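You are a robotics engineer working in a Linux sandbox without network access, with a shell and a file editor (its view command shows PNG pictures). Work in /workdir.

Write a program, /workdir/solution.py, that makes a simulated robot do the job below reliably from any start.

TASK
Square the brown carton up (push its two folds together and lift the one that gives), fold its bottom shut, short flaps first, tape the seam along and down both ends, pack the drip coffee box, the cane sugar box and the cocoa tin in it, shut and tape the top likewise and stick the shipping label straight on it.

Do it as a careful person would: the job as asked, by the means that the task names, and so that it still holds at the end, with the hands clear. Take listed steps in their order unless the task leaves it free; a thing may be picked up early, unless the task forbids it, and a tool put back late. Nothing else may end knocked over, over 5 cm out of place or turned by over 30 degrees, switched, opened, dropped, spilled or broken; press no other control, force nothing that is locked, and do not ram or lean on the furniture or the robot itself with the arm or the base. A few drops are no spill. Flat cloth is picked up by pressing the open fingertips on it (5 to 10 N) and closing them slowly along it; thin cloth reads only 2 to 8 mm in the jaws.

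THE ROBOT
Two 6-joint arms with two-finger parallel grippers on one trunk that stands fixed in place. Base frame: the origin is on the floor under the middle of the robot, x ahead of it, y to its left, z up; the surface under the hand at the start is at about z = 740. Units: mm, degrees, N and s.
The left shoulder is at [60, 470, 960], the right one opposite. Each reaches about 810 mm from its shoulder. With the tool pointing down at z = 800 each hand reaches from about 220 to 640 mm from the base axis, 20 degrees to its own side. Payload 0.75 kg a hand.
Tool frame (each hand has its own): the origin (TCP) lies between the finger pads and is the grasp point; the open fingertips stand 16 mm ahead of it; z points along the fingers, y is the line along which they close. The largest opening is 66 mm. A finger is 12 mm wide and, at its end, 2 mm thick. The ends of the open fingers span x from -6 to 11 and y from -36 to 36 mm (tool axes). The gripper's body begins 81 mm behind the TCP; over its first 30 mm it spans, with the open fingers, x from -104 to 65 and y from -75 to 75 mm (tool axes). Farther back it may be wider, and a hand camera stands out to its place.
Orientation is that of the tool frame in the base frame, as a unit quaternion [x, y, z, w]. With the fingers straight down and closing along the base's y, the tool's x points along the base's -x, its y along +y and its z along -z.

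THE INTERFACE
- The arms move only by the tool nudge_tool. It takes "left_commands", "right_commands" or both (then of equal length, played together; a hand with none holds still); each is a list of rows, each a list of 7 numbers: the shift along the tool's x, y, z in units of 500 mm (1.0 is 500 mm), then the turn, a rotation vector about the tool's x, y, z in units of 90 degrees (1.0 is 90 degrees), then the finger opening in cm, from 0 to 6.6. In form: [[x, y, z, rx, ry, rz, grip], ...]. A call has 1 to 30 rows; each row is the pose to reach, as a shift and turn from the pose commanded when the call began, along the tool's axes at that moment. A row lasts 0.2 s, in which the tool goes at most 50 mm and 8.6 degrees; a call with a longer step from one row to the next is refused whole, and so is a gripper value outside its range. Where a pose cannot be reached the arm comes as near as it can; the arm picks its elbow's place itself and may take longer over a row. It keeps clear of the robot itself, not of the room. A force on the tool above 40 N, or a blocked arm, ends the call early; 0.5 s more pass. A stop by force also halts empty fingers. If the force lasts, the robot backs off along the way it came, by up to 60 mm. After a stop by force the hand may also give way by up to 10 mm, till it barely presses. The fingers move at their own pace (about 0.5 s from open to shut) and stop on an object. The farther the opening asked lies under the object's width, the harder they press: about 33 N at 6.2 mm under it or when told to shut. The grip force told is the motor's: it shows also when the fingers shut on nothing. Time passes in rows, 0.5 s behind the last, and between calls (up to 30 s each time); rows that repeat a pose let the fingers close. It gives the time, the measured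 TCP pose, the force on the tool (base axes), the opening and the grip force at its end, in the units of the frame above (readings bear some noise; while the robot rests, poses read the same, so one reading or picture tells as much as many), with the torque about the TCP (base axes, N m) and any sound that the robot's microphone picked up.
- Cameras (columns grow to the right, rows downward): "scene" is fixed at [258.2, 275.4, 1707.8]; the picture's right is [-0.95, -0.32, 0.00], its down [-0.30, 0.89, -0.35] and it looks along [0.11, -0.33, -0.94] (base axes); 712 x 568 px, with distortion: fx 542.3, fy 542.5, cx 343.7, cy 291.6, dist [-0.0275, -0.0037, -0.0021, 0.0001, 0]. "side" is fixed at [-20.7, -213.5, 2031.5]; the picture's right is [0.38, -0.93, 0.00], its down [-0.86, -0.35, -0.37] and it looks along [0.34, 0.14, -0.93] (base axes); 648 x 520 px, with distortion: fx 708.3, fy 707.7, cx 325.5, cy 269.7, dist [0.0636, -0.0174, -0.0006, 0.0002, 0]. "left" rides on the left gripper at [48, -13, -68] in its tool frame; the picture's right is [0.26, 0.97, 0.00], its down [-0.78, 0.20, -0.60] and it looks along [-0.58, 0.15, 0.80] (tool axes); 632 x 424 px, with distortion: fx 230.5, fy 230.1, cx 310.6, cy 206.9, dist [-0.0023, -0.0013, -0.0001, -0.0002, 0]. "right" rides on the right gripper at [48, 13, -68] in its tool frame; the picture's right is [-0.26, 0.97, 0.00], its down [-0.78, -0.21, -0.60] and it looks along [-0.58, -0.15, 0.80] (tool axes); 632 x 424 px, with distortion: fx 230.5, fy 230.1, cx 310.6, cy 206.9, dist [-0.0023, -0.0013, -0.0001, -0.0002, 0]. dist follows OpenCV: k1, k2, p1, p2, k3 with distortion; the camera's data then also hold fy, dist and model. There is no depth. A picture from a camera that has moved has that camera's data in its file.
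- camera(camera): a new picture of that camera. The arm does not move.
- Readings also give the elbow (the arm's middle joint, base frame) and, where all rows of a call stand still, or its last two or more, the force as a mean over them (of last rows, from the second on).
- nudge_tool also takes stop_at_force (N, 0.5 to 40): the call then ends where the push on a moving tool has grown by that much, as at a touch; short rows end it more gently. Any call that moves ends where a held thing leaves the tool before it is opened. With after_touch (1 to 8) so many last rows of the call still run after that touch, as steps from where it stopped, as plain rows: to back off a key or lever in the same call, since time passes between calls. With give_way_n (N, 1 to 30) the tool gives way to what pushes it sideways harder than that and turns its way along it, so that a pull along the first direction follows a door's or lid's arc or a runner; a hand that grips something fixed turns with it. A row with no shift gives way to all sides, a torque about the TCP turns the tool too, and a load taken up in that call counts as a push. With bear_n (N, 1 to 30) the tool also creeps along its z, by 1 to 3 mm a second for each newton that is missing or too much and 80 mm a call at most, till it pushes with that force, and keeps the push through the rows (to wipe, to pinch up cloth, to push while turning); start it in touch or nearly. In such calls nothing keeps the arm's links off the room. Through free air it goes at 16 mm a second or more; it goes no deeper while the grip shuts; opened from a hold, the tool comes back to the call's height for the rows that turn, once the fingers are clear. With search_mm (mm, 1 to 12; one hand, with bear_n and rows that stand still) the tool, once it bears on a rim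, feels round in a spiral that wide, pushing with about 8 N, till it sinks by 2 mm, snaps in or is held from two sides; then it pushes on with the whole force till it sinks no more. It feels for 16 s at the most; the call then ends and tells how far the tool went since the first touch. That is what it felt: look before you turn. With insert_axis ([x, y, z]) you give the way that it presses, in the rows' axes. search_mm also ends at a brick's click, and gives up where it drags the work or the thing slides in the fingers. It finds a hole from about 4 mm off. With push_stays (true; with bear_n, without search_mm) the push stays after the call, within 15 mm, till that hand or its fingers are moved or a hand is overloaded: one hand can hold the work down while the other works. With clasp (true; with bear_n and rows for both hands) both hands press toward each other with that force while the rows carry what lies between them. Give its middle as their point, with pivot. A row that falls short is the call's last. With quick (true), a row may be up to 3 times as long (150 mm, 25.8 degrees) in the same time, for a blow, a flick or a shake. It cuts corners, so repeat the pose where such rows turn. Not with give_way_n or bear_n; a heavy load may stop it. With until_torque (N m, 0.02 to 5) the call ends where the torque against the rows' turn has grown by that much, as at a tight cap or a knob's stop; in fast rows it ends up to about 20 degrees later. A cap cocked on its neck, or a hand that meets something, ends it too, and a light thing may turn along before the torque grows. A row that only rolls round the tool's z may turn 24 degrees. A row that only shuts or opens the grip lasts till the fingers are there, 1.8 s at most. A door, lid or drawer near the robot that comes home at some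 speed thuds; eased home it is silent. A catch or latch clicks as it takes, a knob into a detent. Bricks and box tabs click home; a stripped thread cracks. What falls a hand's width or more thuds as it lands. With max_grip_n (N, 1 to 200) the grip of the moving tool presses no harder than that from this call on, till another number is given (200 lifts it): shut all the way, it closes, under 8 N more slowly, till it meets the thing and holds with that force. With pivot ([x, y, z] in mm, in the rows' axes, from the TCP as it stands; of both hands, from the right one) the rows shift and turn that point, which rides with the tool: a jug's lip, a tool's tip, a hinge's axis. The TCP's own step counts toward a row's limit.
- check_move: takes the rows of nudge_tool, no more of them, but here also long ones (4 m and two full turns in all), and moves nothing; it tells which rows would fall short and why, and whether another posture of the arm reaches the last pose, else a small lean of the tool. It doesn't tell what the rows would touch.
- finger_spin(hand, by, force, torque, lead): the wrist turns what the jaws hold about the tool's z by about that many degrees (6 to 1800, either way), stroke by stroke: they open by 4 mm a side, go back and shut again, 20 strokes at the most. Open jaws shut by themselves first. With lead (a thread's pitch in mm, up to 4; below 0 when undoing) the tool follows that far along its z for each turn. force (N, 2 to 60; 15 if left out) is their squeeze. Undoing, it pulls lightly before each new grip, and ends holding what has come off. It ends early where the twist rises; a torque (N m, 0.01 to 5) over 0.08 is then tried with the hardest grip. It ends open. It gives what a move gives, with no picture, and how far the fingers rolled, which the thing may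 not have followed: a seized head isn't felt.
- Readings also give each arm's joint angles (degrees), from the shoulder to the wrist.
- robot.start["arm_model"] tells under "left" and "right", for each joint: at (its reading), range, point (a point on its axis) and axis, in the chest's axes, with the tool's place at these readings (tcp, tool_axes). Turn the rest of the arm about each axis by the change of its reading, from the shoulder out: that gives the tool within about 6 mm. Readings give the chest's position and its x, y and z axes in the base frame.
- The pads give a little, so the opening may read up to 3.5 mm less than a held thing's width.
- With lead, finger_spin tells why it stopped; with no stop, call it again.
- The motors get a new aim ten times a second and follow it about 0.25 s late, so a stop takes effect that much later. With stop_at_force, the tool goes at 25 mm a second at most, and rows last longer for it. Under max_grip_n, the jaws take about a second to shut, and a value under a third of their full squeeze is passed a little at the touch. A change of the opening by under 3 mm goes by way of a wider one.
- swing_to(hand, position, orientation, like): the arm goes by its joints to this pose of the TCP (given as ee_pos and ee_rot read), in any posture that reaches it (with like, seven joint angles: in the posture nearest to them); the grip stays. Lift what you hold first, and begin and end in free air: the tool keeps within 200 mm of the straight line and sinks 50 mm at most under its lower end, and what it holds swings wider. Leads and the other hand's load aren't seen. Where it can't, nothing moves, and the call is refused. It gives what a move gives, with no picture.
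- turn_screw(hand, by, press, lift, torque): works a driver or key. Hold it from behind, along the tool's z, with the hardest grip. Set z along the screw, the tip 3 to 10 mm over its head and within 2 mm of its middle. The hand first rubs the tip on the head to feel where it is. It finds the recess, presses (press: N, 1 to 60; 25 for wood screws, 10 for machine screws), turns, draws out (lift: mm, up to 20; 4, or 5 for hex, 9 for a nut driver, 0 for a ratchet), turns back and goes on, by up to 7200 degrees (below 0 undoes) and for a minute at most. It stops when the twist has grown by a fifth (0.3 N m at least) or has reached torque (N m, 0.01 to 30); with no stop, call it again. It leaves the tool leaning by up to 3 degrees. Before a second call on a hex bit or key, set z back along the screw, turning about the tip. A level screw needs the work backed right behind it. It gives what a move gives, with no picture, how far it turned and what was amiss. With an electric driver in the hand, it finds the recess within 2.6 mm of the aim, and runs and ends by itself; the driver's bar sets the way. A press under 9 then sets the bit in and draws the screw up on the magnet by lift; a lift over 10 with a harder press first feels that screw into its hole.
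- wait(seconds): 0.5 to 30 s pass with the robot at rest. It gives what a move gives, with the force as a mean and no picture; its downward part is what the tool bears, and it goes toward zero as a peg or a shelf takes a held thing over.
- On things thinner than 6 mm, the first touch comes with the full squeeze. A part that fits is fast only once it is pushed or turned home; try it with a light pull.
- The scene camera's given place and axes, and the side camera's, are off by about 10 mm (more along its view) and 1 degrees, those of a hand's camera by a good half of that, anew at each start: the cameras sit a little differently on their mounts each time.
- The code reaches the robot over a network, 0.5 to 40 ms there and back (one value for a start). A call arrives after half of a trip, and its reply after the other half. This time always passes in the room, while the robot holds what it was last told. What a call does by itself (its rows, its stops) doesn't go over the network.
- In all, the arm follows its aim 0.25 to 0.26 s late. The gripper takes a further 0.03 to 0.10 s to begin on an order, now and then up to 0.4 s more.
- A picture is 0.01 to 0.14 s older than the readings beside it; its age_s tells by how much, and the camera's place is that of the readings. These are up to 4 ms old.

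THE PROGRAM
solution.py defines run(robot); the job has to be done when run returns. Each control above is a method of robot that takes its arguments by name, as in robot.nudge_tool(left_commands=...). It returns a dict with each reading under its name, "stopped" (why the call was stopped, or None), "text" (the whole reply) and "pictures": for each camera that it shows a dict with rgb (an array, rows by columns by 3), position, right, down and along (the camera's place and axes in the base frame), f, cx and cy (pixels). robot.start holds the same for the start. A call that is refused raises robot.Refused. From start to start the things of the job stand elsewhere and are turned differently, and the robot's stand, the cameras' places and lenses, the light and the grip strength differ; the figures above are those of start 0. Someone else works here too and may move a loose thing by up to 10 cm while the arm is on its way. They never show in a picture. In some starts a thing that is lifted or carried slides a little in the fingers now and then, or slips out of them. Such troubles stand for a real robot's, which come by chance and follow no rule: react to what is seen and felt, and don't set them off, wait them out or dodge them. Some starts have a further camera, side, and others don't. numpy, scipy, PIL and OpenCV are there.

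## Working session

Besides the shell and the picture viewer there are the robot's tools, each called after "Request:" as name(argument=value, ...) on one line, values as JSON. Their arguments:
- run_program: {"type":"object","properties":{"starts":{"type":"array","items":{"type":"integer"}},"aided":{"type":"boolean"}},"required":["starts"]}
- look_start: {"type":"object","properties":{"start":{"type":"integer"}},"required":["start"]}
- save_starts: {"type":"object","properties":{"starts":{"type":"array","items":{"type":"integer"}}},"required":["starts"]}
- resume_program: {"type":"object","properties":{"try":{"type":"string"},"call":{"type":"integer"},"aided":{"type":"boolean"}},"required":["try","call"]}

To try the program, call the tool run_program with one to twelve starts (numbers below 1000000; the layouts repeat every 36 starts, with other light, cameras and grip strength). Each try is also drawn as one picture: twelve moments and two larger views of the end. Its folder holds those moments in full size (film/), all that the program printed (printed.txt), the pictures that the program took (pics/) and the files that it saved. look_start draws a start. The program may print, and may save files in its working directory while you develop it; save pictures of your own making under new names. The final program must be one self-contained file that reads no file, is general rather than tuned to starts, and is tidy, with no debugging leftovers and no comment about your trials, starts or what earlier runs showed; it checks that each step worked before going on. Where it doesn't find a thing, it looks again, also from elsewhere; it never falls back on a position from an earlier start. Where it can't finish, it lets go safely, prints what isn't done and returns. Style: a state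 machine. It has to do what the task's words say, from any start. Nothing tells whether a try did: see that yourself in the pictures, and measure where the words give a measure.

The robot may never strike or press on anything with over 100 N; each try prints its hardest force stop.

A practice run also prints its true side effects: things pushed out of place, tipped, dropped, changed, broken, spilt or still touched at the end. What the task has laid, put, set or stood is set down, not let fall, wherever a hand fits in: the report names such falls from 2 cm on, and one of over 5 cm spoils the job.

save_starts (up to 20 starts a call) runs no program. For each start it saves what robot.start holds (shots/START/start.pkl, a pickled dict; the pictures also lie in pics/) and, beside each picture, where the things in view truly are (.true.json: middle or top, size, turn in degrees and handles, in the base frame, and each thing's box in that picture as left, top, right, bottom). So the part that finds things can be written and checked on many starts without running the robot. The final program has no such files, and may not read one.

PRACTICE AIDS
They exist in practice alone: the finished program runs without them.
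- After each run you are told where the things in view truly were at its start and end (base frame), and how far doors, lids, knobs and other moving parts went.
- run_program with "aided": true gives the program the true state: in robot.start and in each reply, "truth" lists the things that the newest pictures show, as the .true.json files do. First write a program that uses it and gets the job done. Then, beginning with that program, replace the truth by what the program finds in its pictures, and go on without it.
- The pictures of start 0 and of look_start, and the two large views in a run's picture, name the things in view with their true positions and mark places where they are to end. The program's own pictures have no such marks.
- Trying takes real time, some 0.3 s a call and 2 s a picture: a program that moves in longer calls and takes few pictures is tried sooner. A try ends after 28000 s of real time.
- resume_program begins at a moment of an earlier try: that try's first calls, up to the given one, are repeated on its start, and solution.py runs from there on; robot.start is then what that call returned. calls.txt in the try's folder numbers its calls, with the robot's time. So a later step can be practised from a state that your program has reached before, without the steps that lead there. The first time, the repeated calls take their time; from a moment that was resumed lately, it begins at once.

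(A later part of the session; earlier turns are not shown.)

```bash
cd /workdir; cat src/c_vision.py src/d_shapes.py src/e_eyes.py
```

```text
# ------------------------------------------------------------------------------------------------ vision

# Colours in the plane of log(R/G), log(B/G): the range of hue and the least strength.
COLOURS = {"card": (-70, -38, 0.2), "tape": (-72, -42, 0.56), "yellow": (-100, -69, 0.3), "red": (-24, 20, 0.25),
           "teal": (160, 203, 0.2)}
CAMERA_SLACK = vec(1.5, 1.5, 1.5, .2, .2, .2)
LOOSE_CAMERA_SLACK = vec(10, 10, 10, 2, 2, 2)
ARM_SPREAD = vec(.7, .7, .5, 1.6, 1.3, 2.2, 5, 5, 5, .4, .4, .4)

# colour: what it is seen by; hulls(x): its convex parts for the unknowns x (place, heading and maybe more);
# spread: how far each unknown may be from the guess; period: the turn after which it looks the same.
Shape = namedtuple("Shape", "colour hulls spread period")
Sighting = namedtuple("Sighting", "x quality nudges")


class Picture:
    """An undistorted picture, split into brightness, hue and colour strength, with its camera's pose."""

    def __init__(self, shot, p, R, slack):
        self.p, self.R, self.slack = p, R, slack
        self.focal, self.centre = vec(shot["f"], shot.get("fy", shot["f"])), vec(shot["cx"], shot["cy"])
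        lens = np.array([[self.focal[0], 0, self.centre[0]], [0, self.focal[1], self.centre[1]], [0, 0, 1]])
        rgb = cv2.undistort(np.asarray(shot["rgb"]), lens, vec(*shot.get("dist", [0] * 5)))
        self.rgb = cv2.GaussianBlur(rgb.astype("f4"), (0, 0), 0.7) + 4
        self.value = self.rgb.max(2)
        chroma = np.log(self.rgb[..., ::2] / self.rgb[..., 1:2])
        grey = (self.value > 80) & (self.value < 250) & (np.linalg.norm(chroma - (-.04, .01), axis=2) < .2)
        self.grey = np.median(self.value[grey]) if grey.sum() > 500 else 160
        if grey.sum() > 500:
            chroma -= np.median(chroma[grey], axis=0)
        self.hue = np.degrees(np.arctan2(chroma[..., 1], chroma[..., 0]))
        self.strength = np.hypot(chroma[..., 0], chroma[..., 1])
        self.plain = (self.value > .5 * self.grey) & (self.strength < .2)
        self.found = {}

    def project(self, points, nudge=None):
        """Pixels of points; nudge shifts and turns the camera."""
        p, R = (self.p, self.R) if nudge is None else (self.p + nudge[:3], turn(nudge[3:]) @ self.R)
        local = (points - p) @ R
        return local[:, :2] / np.maximum(local[:, 2:], 15) * self.focal + self.centre

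    def on_plane(self, pixel, z):
        ray = self.R @ vec(*((pixel - self.centre) / self.focal), 1)
        return self.p + ray * (z - self.p[2]) / min(ray[2], -0.05)

    def sample(self, mask, points):
        """The mask's values at points; those outside the picture read False."""
        column, row = self.project(points).round().astype(int).T
        inside = (row >= 0) & (row < mask.shape[0]) & (column >= 0) & (column < mask.shape[1])
        return inside & mask[row * inside, column * inside].astype(bool)

    def mask(self, colour):
        if colour in ("light", "white"):
            return self.plain & (self.value > min(248, self.grey * (.8 if colour == "light" else 1.15)))
        low, high, least = COLOURS[colour]
        return ((self.hue - low) % 360 < high - low) & (self.strength > least) & (self.value > 28)

    def blobs(self, colour):
        """The outer contours of a colour's patches, the largest first."""
        if colour not in self.found:
            mask = cv2.morphologyEx(self.mask(colour).astype("u1"), cv2.MORPH_CLOSE, np.ones((3, 3), "u1"))
            contours, nesting = cv2.findContours(mask, cv2.RETR_CCOMP, cv2.CHAIN_APPROX_NONE)
            outer = [c[:, 0] for k, c in enumerate(contours) if nesting[0, k, 3] < 0 and cv2.contourArea(c) > 60]
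            self.found[colour] = sorted(outer, key=cv2.contourArea, reverse=True)
        return self.found[colour]

    def filled(self, polygons):
        image = np.zeros(self.value.shape, "u1")
        for polygon in polygons:
            cv2.fillPoly(image, [np.clip(polygon, -9999, 9999).round().astype("i4")], 1)
        return image.astype(bool)

    def silhouette(self, hulls, nudge=None):
        return [cv2.convexHull(self.project(hull, nudge).astype("f4"))[:, 0] for hull in hulls]

    def edges(self, blobs, colour, convex):
        """Sub-pixel points on the blobs' contours, and whether each is sure to be the thing's own edge."""
        points = np.vstack(blobs).astype(float)
        tangents = np.vstack([np.roll(blob, 3, 0) - np.roll(blob, -3, 0) for blob in blobs])
        keep = (points > 3).all(1) & (points < vec(*self.value.shape[::-1]) - 4).all(1) & tangents.any(1)
        if convex:
            keep &= edge_distance(points, [points])[0] > -1.5
        keep = np.flatnonzero(keep)
        keep = keep[::max(1, len(keep) // 250)]
        if not len(keep):
            return np.zeros((0, 2)), np.zeros(0, bool)
        normals = tangents[keep, ::-1] * (1, -1) / np.linalg.norm(tangents[keep], axis=1)[:, None]
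        offsets = np.arange(-3, 4.1, 0.5)
        probes = (points[keep, None] + normals[:, None] * offsets[:, None]).astype("f4")
        profile = cv2.remap(self.rgb, probes[..., 0], probes[..., 1], cv2.INTER_LINEAR, None, cv2.BORDER_REPLICATE)
        beyond = profile[:, -1]
        change = beyond - profile[:, 0]
        share = ((beyond[:, None] - profile) * change[:, None]).sum(2) / np.maximum((change ** 2).sum(1), 1)[:, None]
        depth = offsets[0] - 0.25 + 0.5 * np.clip(share, 0, 1).sum(1)
        column, row = np.clip(probes[:, -1].round().astype(int), 0, np.array(self.value.shape[::-1]) - 1).T
        return points[keep] + normals * depth[:, None], self.plain[row, column] | (colour in ("light", "white"))


def edge_distance(points, corner_sets):
    """Signed distances of points from a union of convex hulls, with the two corners and the normal of the edge
    that each belongs to (the corners are numbered through all the sets)."""
    best, first = np.full(len(points), np.inf), 0
    ends, normals = np.zeros((len(points), 2), int), np.zeros((len(points), 2))
    for corners in corner_sets:
        ring = cv2.convexHull(corners.astype("f4"), returnPoints=False)[:, 0]
        pairs = np.column_stack([ring, np.roll(ring, -1)])
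        sides = corners[pairs[:, 1]] - corners[ring]
        outward = sides[:, ::-1] * (1, -1) / np.maximum(np.hypot(*sides.T), 1e-6)[:, None]
        distances = points @ outward.T - (corners[ring] * outward).sum(1)
        side, distance = distances.argmax(1), distances.max(1)
        nearer = distance < best
        best[nearer], ends[nearer], normals[nearer] = distance[nearer], first + pairs[side[nearer]], outward[side[nearer]]
        first += len(corners)
    return best, ends, normals


def blobs_on(picture, shape, x):
    """The patches of the shape's colour that touch its silhouette; of a convex shape only those mostly within it."""
    hulls = shape.hulls(x)
    expected = picture.filled(picture.silhouette(hulls))
    return [blob for blob in picture.blobs(shape.colour)
            if (picture.filled([blob]) & expected).sum() > (.3 if len(hulls) == 1 else .1) * cv2.contourArea(blob)]


def fit(shape, guess, pictures, camera_covariance=None):
    """Adjust a shape's unknowns, and slightly the cameras' poses, till its outline lies on the patches' edges."""
    count, n = len(pictures), len(guess)
    sizes = [len(hull) for hull in shape.hulls(guess)]
    if camera_covariance is None:
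        camera_covariance = np.diag(np.concatenate([picture.slack for picture in pictures]) ** 2)
    prior = np.diag(np.r_[shape.spread ** -2.0, np.zeros(6 * count)])
    prior[n:, n:] = np.linalg.inv(camera_covariance)
    start = np.r_[guess, np.zeros(6 * count)]
    state, evidence = start.copy(), {}
    for sweep, scale in enumerate((20, 20, 14, 10, 7, 5, 4, 3, 2, 1.5, 1.2, 1, 1, 1)):
        corners = np.vstack(shape.hulls(state[:n]))
        varied = [np.vstack(shape.hulls(state[:n] + step)) for step in 0.1 * np.eye(n)]
        normal, gradient, agreeing = prior.copy(), prior @ (state - start), []
        for k, picture in enumerate(pictures):
            if sweep in (0, 5) and (blobs := blobs_on(picture, shape, state[:n])):
                evidence[k] = picture.edges(blobs, shape.colour, len(sizes) == 1)
            if k not in evidence or len(evidence[k][0]) < 10:
                agreeing.append(0)
                continue
            points, own = evidence[k]
            columns = np.r_[:n, n + 6 * k:n + 6 * k + 6]
            nudge = state[columns[n:]]
            pixels = picture.project(corners, nudge)
            slopes = (np.array([picture.project(c, nudge) for c in varied]
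                               + [picture.project(corners, nudge + step) for step in 0.1 * np.eye(6)]) - pixels) / 0.1
            error, ends, normals = edge_distance(points, np.split(pixels, np.cumsum(sizes)[:-1]))
            sides = pixels[ends[:, 1]] - pixels[ends[:, 0]]
            t = np.clip(((points - pixels[ends[:, 0]]) * sides).sum(1) / ((sides ** 2).sum(1) + 1e-9), 0, 1)[:, None]
            jacobian = -((slopes[:, ends[:, 0]] * (1 - t) + slopes[:, ends[:, 1]] * t) * normals).sum(2).T
            counts = own | (error > -max(1.5, scale / 3))
            weights = counts / (scale ** 2 + error ** 2) / 2
            normal[np.ix_(columns, columns)] += jacobian.T @ (jacobian * weights[:, None])
            gradient[columns] += jacobian.T @ (error * weights)
            agreeing.append((abs(error) < 2).sum() / max(counts.sum(), 20))
        state -= np.linalg.solve(normal, gradient)
    nudges = state[n:].reshape(count, 6)
    return Sighting(state[:n], min(min(agreement, coverage(picture, shape, state[:n], nudge))
                                   for picture, nudge, agreement in zip(pictures, nudges, agreeing)), nudges)


def coverage(picture, shape, x, nudge):
    """The share of a silhouette that has the shape's colour; what is dark or coloured otherwise may hide some."""
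    polygons = picture.silhouette(shape.hulls(x), nudge)
    expected, blobs = picture.filled(polygons), blobs_on(picture, shape, x)
    if len(polygons) == 1 and blobs:
        blobs = [cv2.convexHull(np.vstack(blobs))[:, 0]]
    seen = picture.filled(blobs)
    whole = max(expected.sum(), *map(cv2.contourArea, polygons), 1)
    shown = (expected & seen).sum()
    return min(shown / max((expected & (seen | picture.plain)).sum(), 1), 1.6 * shown / whole)


def find(shape, expected, pictures, within, check=None):
    """The best sighting of a shape within some distance of where it is expected: there, or at a patch of its colour."""
    def guesses():
        yield expected
        hulls, picture = shape.hulls(expected), pictures[0]
        middle = hulls[0].mean(0)
        for blob in picture.blobs(shape.colour)[:12]:
            shift = (picture.on_plane((blob.min(0) + blob.max(0)) / 2, middle[2]) - middle)[:2]
            guess = np.r_[expected[:2] + shift, expected[2:]]
            main, whole = map(cv2.contourArea, picture.silhouette([hulls[0] + vec(*shift, 0),
                                                                   np.vstack(hulls) + vec(*shift, 0)]))
            if norm(shift) < within + 60 and .15 * main < cv2.contourArea(blob) < 2.2 * whole:
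                for extra in range(0, shape.period, 45):
                    yield guess + extra * np.eye(len(guess))[2]

    best = Sighting(expected, 0, None)
    for guess in guesses():
        sighting = fit(shape, guess, pictures)
        if (sighting.quality > best.quality and norm(sighting.x[:2] - expected[:2]) < within
                and (check is None or check(sighting.x, pictures[0]))):
            best = sighting
        if best.quality > 0.88:
            break
    best.x[2] = expected[2] + wrap(best.x[2] - expected[2], shape.period)
    return best


# ------------------------------------------------------------------------------------------------ shapes

# The carton: half its length and width to the middle of the walls and to their outside; from its middle to the
# creases of the short and the long flaps; a flap's length; the height of its middle on its flaps and on its bottom.
HALF_LENGTH, HALF_WIDTH, OUTER_LENGTH, OUTER_WIDTH = 106.8, 76.7, 108.5, 78.5
SHORT_CREASE, LONG_CREASE, FLAP = 46.5, 50.3, 76.5
ON_FLAPS, ON_BOTTOM = TABLE + 126.5, TABLE + 52.5
LABEL_HEIGHT = TABLE + 75

Good = namedtuple("Good", "colour size")
GOODS = {"drip coffee box": Good("teal", (105, 52, 42)), "cane sugar box": Good("yellow", (108, 42, 30)),
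         "cocoa tin": Good("red", (54, 54, 40))}


def cuboid(*ranges):
    return np.array(list(itertools.product(*ranges)), float)


def cylinder(x, y, radius, heights):
    return np.array([(x + radius * c, y + radius * s, z) for c, s in map(cos_sin, range(0, 360, 18)) for z in heights])


def rigid(colour, parts, z, period):
    return Shape(colour, lambda x: [Frame(*x, z).place(part) for part in parts], vec(100, 100, 60), period)


FLAT_CARTON = rigid("card", [
    cuboid((-181, 181), (-50, 50), (.5, 10)),
    cuboid((-177, -33), (-123, 123), (5, 10)), cuboid((-27, 177), (-126.5, 126.5), (8, 12)),
    cuboid((-177, 27), (-126.5, 126.5), (0, 4)), cuboid((33, 177), (-123, 123), (2, 6))], TABLE, 180)
LABEL = [cuboid((-50, 50), (-32, 32), (0,))]

# The tape gun, from its roller: x runs from the handle to the roller, z along the roller.
GUN_HANDLE = vec(-230, 33.5, 0)
GUN_SLANT = 4.5
GUN_ROLL = [cylinder(-108, 55, 56, (-24, 24)), cylinder(0, 0, 12, (-24, 24))]
GUN_HEIGHT = TABLE + 29
LYING_GUN = rigid("red", [cuboid((-61, 61), (-10, 10), (-15, 15)) @ turn(-GUN_SLANT * Z),
                          cylinder(-108, 55, 38, (25,)) - GUN_HANDLE], GUN_HEIGHT, 360)


def lying_tube(x):
    """The opened carton on its front wall: place and heading of that wall, and the angle of the short walls."""
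    co, si = cos_sin(x[3])
    ring = [(u * (105 + 3.5 * si) + 150 * co * up, (4 + 153 * si) * up) for u in (-1, 1) for up in (0, 1)]
    return [Frame(*x[:3], TABLE).place(np.array([(u, v, z) for u, z in ring for v in (-125, 125)]))]


TUBE = Shape("card", lying_tube, vec(100, 100, 60, 30), 180)


def standing_carton(on_flaps):
    """The standing carton. Unknowns: place, heading, skew, and how far each upper flap leans in (short ones at -u
    and +u, long ones at -v and +v); standing on its flaps, how far those lean in."""
    unit_flap = cuboid((-1, 1), (0, FLAP), (-1.75, 1.75))
    body = cuboid((-OUTER_LENGTH, OUTER_LENGTH), (-OUTER_WIDTH, OUTER_WIDTH), (-48.4 if on_flaps else -52.5, 48.4))
    creases = [(-X, HALF_LENGTH, SHORT_CREASE, 72), (X, HALF_LENGTH, SHORT_CREASE, 72),
               (-Y, HALF_WIDTH, LONG_CREASE, 102), (Y, HALF_WIDTH, LONG_CREASE, 102)]

    def hulls(x):
        parts = [body]
        for k, angle in enumerate(x[4:]):
            out, distance, height, half = creases[k % 4]
            up, (co, si) = (Z if k < 4 else -Z), cos_sin(angle)
            axes = np.array([half * (LEVEL - abs(out)), up * co - out * si, out * co + up * si])
            parts.append(out * distance + up * height + unit_flap @ axes)
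        frame = Frame(*x[:3], ON_FLAPS if on_flaps else ON_BOTTOM)
        frame.v = toward(x[2] + 90 + x[3])
        return [frame.place(part) for part in parts]

    return Shape("card", hulls, np.r_[100, 100, 60, 4, [25] * 4, [2] * 4 * on_flaps], 180)


def good_shape(name, size, floor=TABLE):
    length, width, height = size
    if length == width:
        return rigid(GOODS[name].colour, [cylinder(0, 0, width / 2, (0, height))], floor, 1)
    return rigid(GOODS[name].colour, [cuboid((-length / 2, length / 2), (-width / 2, width / 2), (0, height))], floor, 180)


def on_feeder(x, picture):
    """Whether the dark top of the feeder shows on three sides of a label."""
    around = np.array([(u, v, 0) for u in (-10, 10, 30, 50, 70) for v in (-45, 45)] + [(70, 0, 0), (70, 20, 0), (70, -20, 0)])
    ahead = Frame(x[0], x[1], wrap(x[2], 180), LABEL_HEIGHT)
    return picture.sample(picture.value < .75 * picture.grey, ahead.place(around)).mean() > .8


def held_gun(hand, grip):
    """The gun's tape roll in the hand. Unknowns: how far the gun has slid along and across the fingers, and how far
    it has turned about their closing line and about the tool's axis."""
    def hulls(x):
        p, R = shifted_grip(grip, x)
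        return [hand.p + (part - p) @ R @ hand.R.T for part in GUN_ROLL]

    return Shape("card", hulls, vec(5, 4, 6, 2), 360)


def shifted_grip(grip, x):
    p, R = grip
    return p + R @ vec(x[0], 0, x[1]), R @ turn(vec(0, x[2], x[3]))


# ----------------------------------------------------------------------------------------------- looking

# A view: the hand's heading from the arm's own plane, its pitch and its roll.
VIEWS = [(0, 72, 0), (28, 55, 0), (-28, 58, 0), (0, 90, 0), (35, 80, 0), (-15, 42, 0)]
CALIBRATION_VIEWS = [(0, 75, 0), (35, 45, 55), (-10, 30, 0), (-35, 50, -60), (10, 90, -140), (25, 75, 110)]


class Eyes:
    """Takes pictures, calibrates the arms by them and finds things."""

    def __init__(self, hands):
        self.hands = hands
        self.slack = LOOSE_CAMERA_SLACK
        self.cells = cuboid(range(200, 700, 10), range(0, 500, 10), (TABLE,))
        self.bare = np.zeros(len(self.cells), bool)

    def shoot(self, camera):
        shot = self.hands.robot.camera(camera=camera)["pictures"][camera]
        left, _, right = np.linalg.svd(np.column_stack([shot["right"], shot["down"], shot["along"]]))
        return shot, vec(*shot["position"]), left @ right

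    def snap(self, arm):
        """A picture from a hand's camera, where it now is; it also adds to the map of the bare table."""
        self.hands.wait(0.5)
        shot, p, R = self.shoot(arm.name)
        p, R = self.hands.corrected(arm, p, R)
        tool = self.hands.where(arm).R
        picture = Picture(shot, p + tool @ arm.mount[:3], turn(tool @ arm.mount[3:]) @ R, self.slack)
        if self.slack is CAMERA_SLACK:
            self.bare |= picture.sample(picture.plain & (picture.strength < .08), self.cells)
        return picture

    def viewpoint(self, arm, target, distance, view):
        """A posture from which the camera sees the target clear of the fingers, as near to the view as may be."""
        swing, pitch, roll = view
        for lower, farther in itertools.product((0, 12, 24, 36), (1, .85, 1.2)):
            R = pitched(heading_of(target - arm.shoulder) + swing * arm.sign, pitch - lower, roll * arm.sign)
            camera = target - R @ unit(vec(-.26, -.06 * arm.sign, .96)) * distance * farther
            pose = Pose(camera - R @ vec(48, 13 * arm.sign, -68), R, OPEN, NONE)
            for q in sorted(arm.postures(pose), key=lambda q: abs(q[3])):
                if ((q > LOWEST + 8).all() and (q < HIGHEST - 8).all() and abs(q[3]) < 125
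                        and arm.spare_reach(pose) > 12 and self.hands.clearance(arm, q) > 35):
                    return q
        return None

    def look(self, arm, target, distance, view):
        q = self.viewpoint(arm, target, distance, view)
        if q is None:
            return None
        if abs(q - arm.q).max() > 0.5:
            self.hands.travel(arm, q)
        if arm.goal.grip < OPEN:
            self.hands.grip(arm, OPEN)
        return self.snap(arm)

    def locate(self, what, seek, target, distance, arms, enough=0.8):
        """Look from view after view till seek(pictures) gives a good sighting. The first views aim at the target,
        later ones at what was glimpsed or around it, and the fixed cameras help with where to aim."""
        best = Sighting(None, 0, None)
        for k, view in enumerate(VIEWS):
            if k == 2 and best.quality < 0.4:
                fixed = [name for name in self.hands.robot.start["pictures"] if name not in ("left", "right")]
                glimpses = [seek([Picture(*self.shoot(name), LOOSE_CAMERA_SLACK)]) for name in fixed]
                best = max([best, *(g._replace(quality=min(g.quality, .45)) for g in glimpses)], key=lambda s: s.quality)
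            aim = vec(*best.x[:2], target[2]) if best.quality > 0.3 else target + (k > 1) * 110 * toward(90 * k)
            pictures = [picture for arm in arms if (picture := self.look(arm, aim, distance, view))]
            if pictures:
                best = max(best, seek(pictures), key=lambda s: s.quality)
            if best.quality > max(enough - 0.06 * k, 0.55):
                return best
        raise Setback(f"the {what} was not found")

    def calibrate(self, flat):
        """Find both arms' joint offsets and camera mounts from many views of the flat carton."""
        hands, pictures, effects = self.hands, [], []
        for index, arm in enumerate(hands.arms):
            for view in CALIBRATION_VIEWS:
                picture = self.look(arm, vec(*flat[:2], TABLE), 360, view)
                if picture and fit(FLAT_CARTON, flat, [picture]).quality > 0.35:
                    _, R, axes, points = arm.chain(arm.q)
                    joints = np.vstack([np.radians(np.cross(axes, picture.p - points)).T, axes.T])
                    pictures.append(picture)
                    effects.append(np.kron(np.eye(2)[index], np.hstack([joints, np.kron(np.eye(2), R)])))
            hands.rest(arm)
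            if len(pictures) < 4 * (index + 1):
                raise Setback("the flat carton was seen too seldom")
        effect, spread = np.vstack(effects), np.diag(np.tile(ARM_SPREAD, 2) ** 2)
        slack = np.tile(CAMERA_SLACK, len(pictures))
        covariance = effect @ spread @ effect.T + np.diag(slack ** 2)
        sighting = fit(FLAT_CARTON, flat, pictures, covariance)
        errors = spread @ effect.T @ np.linalg.solve(covariance, sighting.nudges.ravel())
        unexplained = (sighting.nudges.ravel() - effect @ errors) / slack
        if sighting.quality < 0.3 or unexplained.std() > 1.3:
            raise Setback("the views of the flat carton disagree")
        for arm, error in zip(hands.arms, errors.reshape(2, 12)):
            arm.zero, arm.mount, arm.q = error[:6], error[6:], arm.q + error[:6]
            arm.goal = arm.pose_at(arm.q, arm.goal.grip)
        self.slack = CAMERA_SLACK
        return sighting.x
```

```bash
cd /workdir; cat src/f_folding.py src/g_taping.py
```

```text
# ------------------------------------------------------------------------------- handling the carton

LOWER_EDGE, UPPER_EDGE = vec(5, 0, 16), vec(-5, 0, 16)


def slide(hands, start, end, top):
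    """Drag the carton over the table under the right hand's open fingertips."""
    arm, twist = hands.right, wrap(end.heading - start.heading, 180)
    own = heading_of((start.origin + end.origin) / 2 - arm.shoulder)
    places = [start.origin, end.origin]
    if norm(end.origin - start.origin) < 4 * abs(twist):
        places.insert(1, (start.origin + end.origin) / 2 + start.v * np.sign(400 - start.origin[0] or 1) * 35)
    drags = [3 * unit(b - a) for a, b in itertools.pairwise(places)]

    def path(pitch):
        def on(k, height, push=NONE):
            heading = own + twist * (k / (len(places) - 1) - 0.5)
            return arm.pose(places[k] * LEVEL + (top + height) * Z, pitch, heading, push=push, tip=LOWER_EDGE)

        last = len(drags)
        dragging = [on(k + j, 0, drag - 10 * Z) for k, drag in enumerate(drags) for j in (0, 1)]
        return [on(0, 90), on(0, 12), on(0, 0, -10 * Z), *dragging, on(last, 0, -10 * Z), on(last, 12), on(last, 90)]

    arm.tip = LOWER_EDGE
    poses = hands.enter(arm, [path(pitch) for pitch in (80, 65, 50)])
    hands.move(right=poses[:2])
    hands.move(right=poses[2:-1], step=9)
    hands.move(right=poses[-1])


def spring_open(hands, flat):
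    """Push the flat carton's two folds together and lift the right one. Returns the crease that stays on the table."""
    left, right = hands.arms
    u = flat.u

    def at_folds(left_u, left_z, right_u, right_z, push=0):
        return (left.pose(flat.at(left_u, 0, left_z), 68, flat.heading, 0, 0, push * u, LOWER_EDGE),
                right.pose(flat.at(right_u, 0, right_z), 58, flat.heading + 180, 0, 0, -push * u, LOWER_EDGE))

    left.tip = right.tip = LOWER_EDGE
    for arm, over, down in zip(hands.arms, at_folds(-194, 830, 200, 830), at_folds(-194, 752, 200, 752)):
        hands.enter(arm, [[over, down]])
    hands.move(*at_folds(-194, 752, 200, 752))
    hands.move(*at_folds(-194, TABLE - 6, 200, TABLE - 6), step=6)
    low, high = hands.tip(left)[2] - 3, hands.tip(right)[2] + 3
    hands.move(*at_folds(-194, low, 200, high))
    hands.move(*at_folds(-186, low, 178, high), step=6)
    hands.move(*at_folds(-186, low, 178, high, 22))
    hands.move(*at_folds(-186, low, 178, high + 24, 22), step=4)
    if (hands.tip(right) - hands.tip(left)) @ u < 335:
        raise Setback("a fingertip slipped off a fold")
    return flat.at(34, 0, low + 5.5)


def bend_over(hands, crease, heading, start):
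    """With a fingertip at each fold, open the carton far past square, so that it springs back to square."""
    left, right = hands.arms
    u, most = toward(heading), 135

    def squeeze(angle, lift, left_pitch, right_pitch, push):
        (ca, sa), (cb, sb) = cos_sin(lift), cos_sin(angle - lift)
        a, b = crease + 210 * (sa * Z - ca * u), crease + 150 * (sb * Z + cb * u)
        along, outside = unit(b - a), 1 + min(angle, 90) / 30
        return (left.pose(a - outside * along, left_pitch, heading, 0, 0, push * along, UPPER_EDGE),
                right.pose(b + outside * along, right_pitch, heading + 180, 0, 0, -push * along, UPPER_EDGE))

    left.tip = right.tip = UPPER_EDGE
    there = [squeeze(t, ramp(t, (50, 0), (most, 40)), ramp(t, (15, 68), (60, 45), (most, 15)), ramp(t, (30, 58), (most, 30)),
                     ramp(t, (10, 17), (25, 12), (45, 10), (90, 5), (most, 4))) for t in np.arange(start + 4, most + 1, 4)]
    back = [squeeze(t, ramp(t, (94, 0), (most, 40)), ramp(t, (100, 42), (most, 15)), 30, ramp(t, (90, 0), (most, 4)))
            for t in range(most - 4, 89, -4)]
    if start > 20:
        for arm, pose, side in zip(hands.arms, there[0], (-u, u)):
            outside = pose.pushing(NONE).shifted(20 * side + 4 * Z)
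            hands.enter(arm, [[outside.shifted(90 * Z), outside]])
        hands.move(*(arm.goal.shifted(-90 * Z) for arm in hands.arms))
        hands.move(*there[0], step=6)
    for first in range(0, len(there), 5):
        hands.move(*zip(*there[first:first + 5]), step=30)
    hands.wait(5)
    hands.move(*zip(*back), step=30)
    hands.move(left.goal.pushing(NONE).shifted(25 * Z - 40 * u), right.goal.pushing(NONE).shifted(50 * u), step=10)
    hands.move(left.goal.shifted(130 * Z - 30 * u), right.goal.shifted(60 * Z + 30 * u), step=30)


def clasp_path(arm, keys, roll):
    """One hand's way while the carton is carried between the open fingertips of both. A key holds the carton's
    middle (x, y, z), its heading, how far it is turned about its length, and the hand's pitch."""
    side, held = -arm.sign, []
    for *middle, heading, turned, pitch in [keys[0], *between(keys, lambda d: max(norm(d[:3]) / 20, *abs(d[3:]) / 5))]:
        inward, co = side * toward(heading), cos_sin(side * turned + roll)[0]
        R = pitched(heading_of(inward), 0, side * turned + roll) @ turn(pitch * co / max(co * co, 0.5) * Y)
        held.append(Pose(vec(*middle) - 108 * inward - R @ TIP, R, OPEN, 15 * inward))
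    (first, into), (last, out) = ((pose.pushing(NONE), unit(pose.push)) for pose in (held[0], held[-1]))
    return [first.shifted(70 * Z - 32 * into), first.shifted(-30 * into), first, *held,
            last, last.shifted(-25 * out), last.shifted(200 * Z - 35 * out)]


def clasp_and_carry(hands, options):
    """Carry the carton by its end walls. An option holds the keys and the rolls that the hands may begin with."""
    for arm in hands.arms:
        arm.tip = TIP
    plans = max(([hands.plan(arm, [clasp_path(arm, keys, roll) for roll in rolls]) for arm in hands.arms]
                 for keys, rolls in options), key=lambda pair: min(plan.room for plan in pair))
    left, right = (hands.enter(arm, [plan.path] if plan.path else []) for arm, plan in zip(hands.arms, plans))
    for k in (1, 2, 3):
        hands.move(left[k], right[k], step=15)
    for first in range(4, len(left) - 3, 12):
        hands.move(left[first:min(first + 12, len(left) - 3)], right[first:min(first + 12, len(left) - 3)], step=30)
        if norm(hands.tip(hands.right) - hands.tip(hands.left)) < 185:
            raise Setback("the carton slipped from the hands")
    for k in (-3, -2, -1):
        hands.move(left[k], right[k], step=15 if k < -1 else 30)


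def both_ends(hands, box, script):
    """Let each hand work on its end of the carton. script(pose, end, flip) gives the legs of a hand's way, each with
    the time to wait after it; pose is the arm's, with its heading set; flip is the roll that the hand works at."""
    chosen = []
    for arm, end, heading in ((hands.left, -1, None), (hands.right, 1, box.heading + 168)):
        def pose(point, pitch, roll, grip, push=NONE, tip=TIP, arm=arm, heading=heading):
            return arm.pose(point, pitch, heading, roll, grip, push, tip)

        arm.tip = TIP
        scripts = [script(pose, end, flip) for flip in (0, 180)]
        paths = [[pose for leg, _ in legs for pose in leg] for legs in scripts]
        path = hands.enter(arm, paths)
        chosen.append(scripts[path is paths[1]])
    for (left, dwell), (right, _) in zip(*chosen):
        hands.move(left, right, step=15)
        if dwell:
            hands.wait(dwell)


def splay_flaps(hands, box, flaps):
    """Bend all four upper flaps outward; box is at the height of the short flaps' creases."""
    def script(pose, end, flip):
        def bend(out, half, pitches, leaning):
            def on(angle, off=0):
                co, si = cos_sin(angle)
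                normal = out * co + Z * si
                point = box.origin + out * (half - 56 * si) + Z * (6 + 56 * co) - normal * (4 + off)
                push = normal * np.clip(-angle / 8, 0, 3.5) * (off == 0)
                return pose(point, ramp(angle, (-55, pitches[0]), (0, pitches[1])), flip, 0, push)

            start = max(leaning, 0)
            return [([on(start, 18).shifted(55 * Z)], 0), ([on(start, 18), on(start)], 0),
                    ([on(t) for t in np.linspace(start, -55, 14)], 3),
                    ([on(-27, 3), on(-5, 12), on(-5, 12).shifted(70 * Z)], 0)]

        return (bend(-end * box.v, HALF_WIDTH, (62, 62), max(flaps[2:]))
                + bend(end * box.u, HALF_LENGTH, (58, 72), max(flaps[:2])))

    both_ends(hands, box, script)


def fold_flaps(hands, box, flaps, deepest):
    """Crease the short flaps in; then, with one finger holding a short flap down, roll the other finger over a long
    flap; then crease the long flaps. They spring back partly and hold the short ones under them."""
    start, lane = min(*flaps[:2], 0), (68 if max(flaps[2:]) < -10 else 44)

    def script(pose, end, flip):
        out = -end * box.v

        def short(angle, off=0):
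            co, si = cos_sin(angle)
            normal = end * box.u * co + Z * si
            return pose(box.at(end * (HALF_LENGTH - 48 * si), 0, 48 * co) + normal * (3 + off),
                        ramp(angle, (-30, 22), (0, 28), (90, 40), (114, 48)), flip, 40,
                        -normal * min(4, (angle - start) / 20) * (off == 0))

        def inner(u, z, roll, down=0, inward=0, v=25):
            return pose(box.at(end * u, -end * v, z), 31, flip + roll, OPEN, -down * Z - inward * out,
                        vec(0, 34 if flip else -34, 16))

        def pinch(u, inner_v, angle, radius, down, inward):
            co, si = cos_sin(angle)
            outer_v, outer_z = HALF_WIDTH - radius * si + 2 * co, 3.5 + radius * co + 2 * si
            across, up = outer_v - inner_v, (outer_z + 3) / cos_sin(31)[0]
            return pose(box.at(end * u, -end * (inner_v + outer_v) / 2, (outer_z - 3) / 2), 31,
                        flip + math.degrees(math.atan2(up, across)), min(math.hypot(across, up) - 3, OPEN),
                        -down * Z - inward * out)

        def long(angle, off=0):
            co, si = cos_sin(angle)
            normal, radius = out * co + Z * si, ramp(angle, (30, 58), (90, 48))
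            return pose(box.at(end * 25, -end * (HALF_WIDTH - radius * si), 3.5 + radius * co) + normal * (3 + off), 52,
                        flip, 0, -normal * ramp(angle, (25, 1), (60, 5.5), (90, 8)) * (off == 0))

        rolling = [inner(70, -3, roll, ramp(roll, (30, 2), (78, 3.5)), ramp(roll, (30, 0), (50, 2.8), (78, 3.6)))
                   for roll in np.linspace(21, 78, 11)]
        pinching = [pinch(*key) for key in between([(53, 25, 38, 64, 4, 3.6), (56, 22, 52, 60, 5, 3.3),
                                                    (58, 18, 66, 58, 5, 3)], lambda change: 3)]
        return [([short(start, 35).shifted(70 * Z), short(start, 35)], 0), ([short(start, 3)], 0),
                ([short(t) for t in np.linspace(start + 5, deepest, 14)], 4),
                ([short(t, 1) for t in (100, 90, 75, 60)], 0),
                ([pose(box.at(end * 140, 0, 50), 31, flip, OPEN), inner(150, 50, 10, v=lane)], 0),
                ([inner(70, 45, 10, v=lane - 2)], 0),
                ([inner(70, 20, 10, v=lane / 2 + 14), inner(70, -3, 15, 2, lane > 50)], 0),
                (rolling[:5], 0), (rolling[5:], 0), (pinching[:3], 0), (pinching[3:], 8),
                ([inner(70, -3, 88, 2, 2)], 0), ([inner(100, 20, 85)], 0),
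                ([inner(150, 55, 60), inner(150, 110, 0), long(25, 25).shifted(50 * Z)], 0), ([long(25, 18)], 0),
                ([long(t) for t in np.linspace(25, 90, 14)], 8), ([long(90, 20), long(90, 70)], 0)]

    both_ends(hands, box, script)


def hold_shut(hands, box):
    """Press both long flaps down, with one of the left hand's fingertips on each."""
    arm = hands.left
    arm.tip = TIP
    path = hands.enter(arm, [[arm.pose(box.at(-40, 0, z), 45, push=-push * Z) for z, push in ((85, 0), (35, 2), (8, 7))]])
    for pose in path:
        hands.move(left=pose, step=8)


# ------------------------------------------------------------------------------------------------ taping

GUN_GRIP = (vec(-197, 36, -3), turn(GUN_SLANT * Z) @ pitched(0, 90, 180))   # the TCP's pose in the gun's frame
GUN_MASS_CENTRE, GUN_WEIGHT = vec(-130, 45, 0), 3.5
ROLLER = 12.0
END_WALL = OUTER_LENGTH + ROLLER
DOWN_THE_END = -56


def with_gun(roller, axes, grip, push=NONE):
    return Pose(roller + axes @ grip[0], axes @ grip[1], 0, push)


def bear_gun(arm, grip):
    arm.tip = -grip[1].T @ grip[0]
    arm.load = grip[1].T @ (GUN_MASS_CENTRE - grip[0]), GUN_WEIGHT


def gun_lift(gun, x):
    """The hand's way from where it grips the lying gun: it turns the gun on the table, rolls it up over its back
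    edge, so that its weight does not twist it in the fingers, and lifts it."""
    grip = (GUN_GRIP[0] - 7 * Z, GUN_GRIP[1])
    across, edge = turn(90 * Z), vec(-108, 113, -29)
    pivot = vec(x, -470, gun.origin[2]) + across @ (edge - grip[0] * LEVEL)
    path = [with_gun(gun.origin, turn(gun.heading * Z), grip)]
    for roll in np.linspace(0, 72, 13):
        axes = across @ turn(-roll * X)
        path.append(with_gun(pivot - axes @ edge + (2 + roll / 30) * Z, axes, grip))
    return path + [path[-1].shifted(vec(10, 0, 60)), Pose(vec(520, -470, 1060), pitched(0, 0), 0, NONE)]


class TapeRun:
    """One strip of tape: up the carton's +u end, along the seam and down the other end, feeling for the edges.

    A key gives the roller's goal in the seam's plane: how far along, how high over the top, the gun's lean, and the
    push along and down."""

    def __init__(self, hands, box, grip):
        self.hands, self.arm, self.box, self.grip = hands, hands.right, box, grip
        self.along, self.top = -box.u, box.at(z=5.5)
        self.first_gap = hands.gap(self.arm)
        self.prying = -1          # which way the push pries the fingers open
        self.offset = NONE        # where the roller was felt to be, less where the readings have it
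        self.trim, self.key = 0.0, None

    def held(self):
        """The grip, turned by as much as the fingers are pried open."""
        wider = max(0, self.hands.gap(self.arm) - self.first_gap - 0.1)
        pry = self.prying * (3 * wider + min(2.5, 5 * max(0, wider - 0.15)))
        return self.grip[0], turn(pry * Z) @ self.grip[1]

    def pose(self, key):
        along, height, lean, push, press = key
        co, si = cos_sin(lean)
        x, y = -self.along * co - Z * si, Z * co - self.along * si
        roller = self.top - self.offset + self.along * along + Z * height - self.box.v * self.trim
        return with_gun(roller, np.column_stack([x, y, np.cross(x, y)]), self.held(), push * self.along - press * Z)

    @property
    def place(self):
        d = self.hands.tip(self.arm) + self.offset - self.top
        return vec(d @ self.along, d[2])

    def go(self, *keys, step=10):
        """Move through keys; tells whether the tape was heard to part."""
        heard = len(self.hands.sounds)
        route = between([keys[0] if self.key is None else self.key, *keys],
                        lambda d: max(2, norm(d[:2]) / step, abs(d[2]) / 4))
        bear_gun(self.arm, self.held())
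        self.hands.move(right=[self.pose(key) for key in route], step=max(step, 24))
        self.key = keys[-1]
        bear_gun(self.arm, self.held())
        self.trim = np.clip(0.7 * self.trim + 0.3 * self.hands.lag(self.arm) @ self.box.v, -10, 10)
        return "snap" in self.hands.sounds[heard:]

    def felt(self, axis, value):
        """Take it that the roller is at this value of an axis; returns how far off it seemed."""
        miss = self.place[axis] - value
        self.offset = self.offset - (self.along, Z)[axis] * miss
        return miss

    def settle(self, axis, key):
        for _ in range(6):
            self.go(key)
            if abs(self.felt(axis, key[axis])) < 2:
                return
        raise Setback("the roller did not find the carton")

    def roll_to_edge(self, axis, sense, keys, expected):
        """Roll on till the surface falls away, and take the roller's place from that edge."""
        before = 0
        for key in keys:
            self.go(key)
            fell = max(0, sense * self.felt(axis, key[axis]))
            if key[1 - axis] > expected and (fell > 3.5 or fell + before > 5):
                fell += before
                break
            before = fell if fell > 1.2 else 0
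        else:
            raise Setback("the roller did not find the carton's edge")
        past = math.sqrt(ROLLER ** 2 - max(0, ROLLER - fell) ** 2)
        self.felt(axis, keys[0][axis] + sense * fell)
        self.felt(1 - axis, past + (OUTER_LENGTH if axis else 0))
        self.key = (*self.place, *self.key[2:])

    def roll_on_top(self, along, lean):
        for _ in range(3):
            self.go((along, ROLLER, lean, 0.5, 5))
            stuck = self.place[0]
            if stuck > along - 8:
                self.felt(1, ROLLER)
                return
            self.key = (*self.place, lean, 0, 5)
            self.go((stuck, 24, lean, 0, 0), (stuck + 16, 24, lean, 0, 0), (stuck + 16, ROLLER, lean, 0, 5))
        raise Setback("the roller is stuck")

    def hover(self):
        self.go((-END_WALL - 5, 65, 145, 0, 0))

    def up_the_end(self):
        self.go((-END_WALL - 35, 30, 145, 0, 0), (-END_WALL - 35, DOWN_THE_END, 145, 0, 0), step=20)
        self.go((-END_WALL - 12, DOWN_THE_END, 145, 0, 0))
        self.settle(0, (-END_WALL, DOWN_THE_END, 145, 2.5, 0))
        self.roll_to_edge(0, 1, [(-END_WALL, height, 145, 4, -0.7) for height in range(DOWN_THE_END, 40, 8)], -28)
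        self.go((-110, 19, 145, 0, 0), (-106, 19, 122, 0, 0), (-97, 19, 100, 0, 0))
        self.settle(1, (-97, ROLLER, 98, 0.5, 4.5))

    def along_the_seam(self):
        """Once the tape holds the flaps, the left hand makes way and pins the carton beside the seam."""
        for along in (-83, -65, -42, -20):
            self.roll_on_top(along, 90)
        left, box, aside = self.hands.left, self.box, self.box.heading - 58
        self.hands.move(left=left.pose(box.at(-55, 0, 40), 45), step=12)
        self.hands.move(left=[left.pose(box.at(-70, 90, 60), 58, grip=0), left.pose(box.at(-60, 90, 60), 45, aside, grip=0),
                              left.pose(box.at(0, 62, 25), 32, aside, grip=0)], step=30)
        self.hands.move(left=left.pose(box.at(0, 62, 9), 32, aside, grip=0, push=-10 * Z), step=6)
        for along, lean in ((5, 76), (30, 60), (55, 44), (78, 28)):
            self.roll_on_top(along, lean)
        self.roll_to_edge(1, -1, [(along, ROLLER, 28, 1, 5) for along in range(84, 150, 6)], 85)

    def down_the_end(self):
        """Roll down the far end and lean the gun till its blade cuts the tape."""
        self.go((END_WALL + 5, 4, 28, 0, 1), (END_WALL + 5, -4, 28, 0, 0))
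        self.prying = 1
        self.settle(0, (END_WALL, -9, 28, -3, 0))
        for height in (-9, -20, -32, -44, DOWN_THE_END):
            self.go((END_WALL, height, 28, -4, 0.5))
            self.felt(0, END_WALL)
        cut = any(self.go((END_WALL, DOWN_THE_END, lean, -4, 0)) for lean in range(34, 66, 6))
        self.go((END_WALL + 40, DOWN_THE_END, self.key[2], 0, 0))
        self.go((END_WALL + 50, 70, 70, 0, 0), step=20)
        return cut
```

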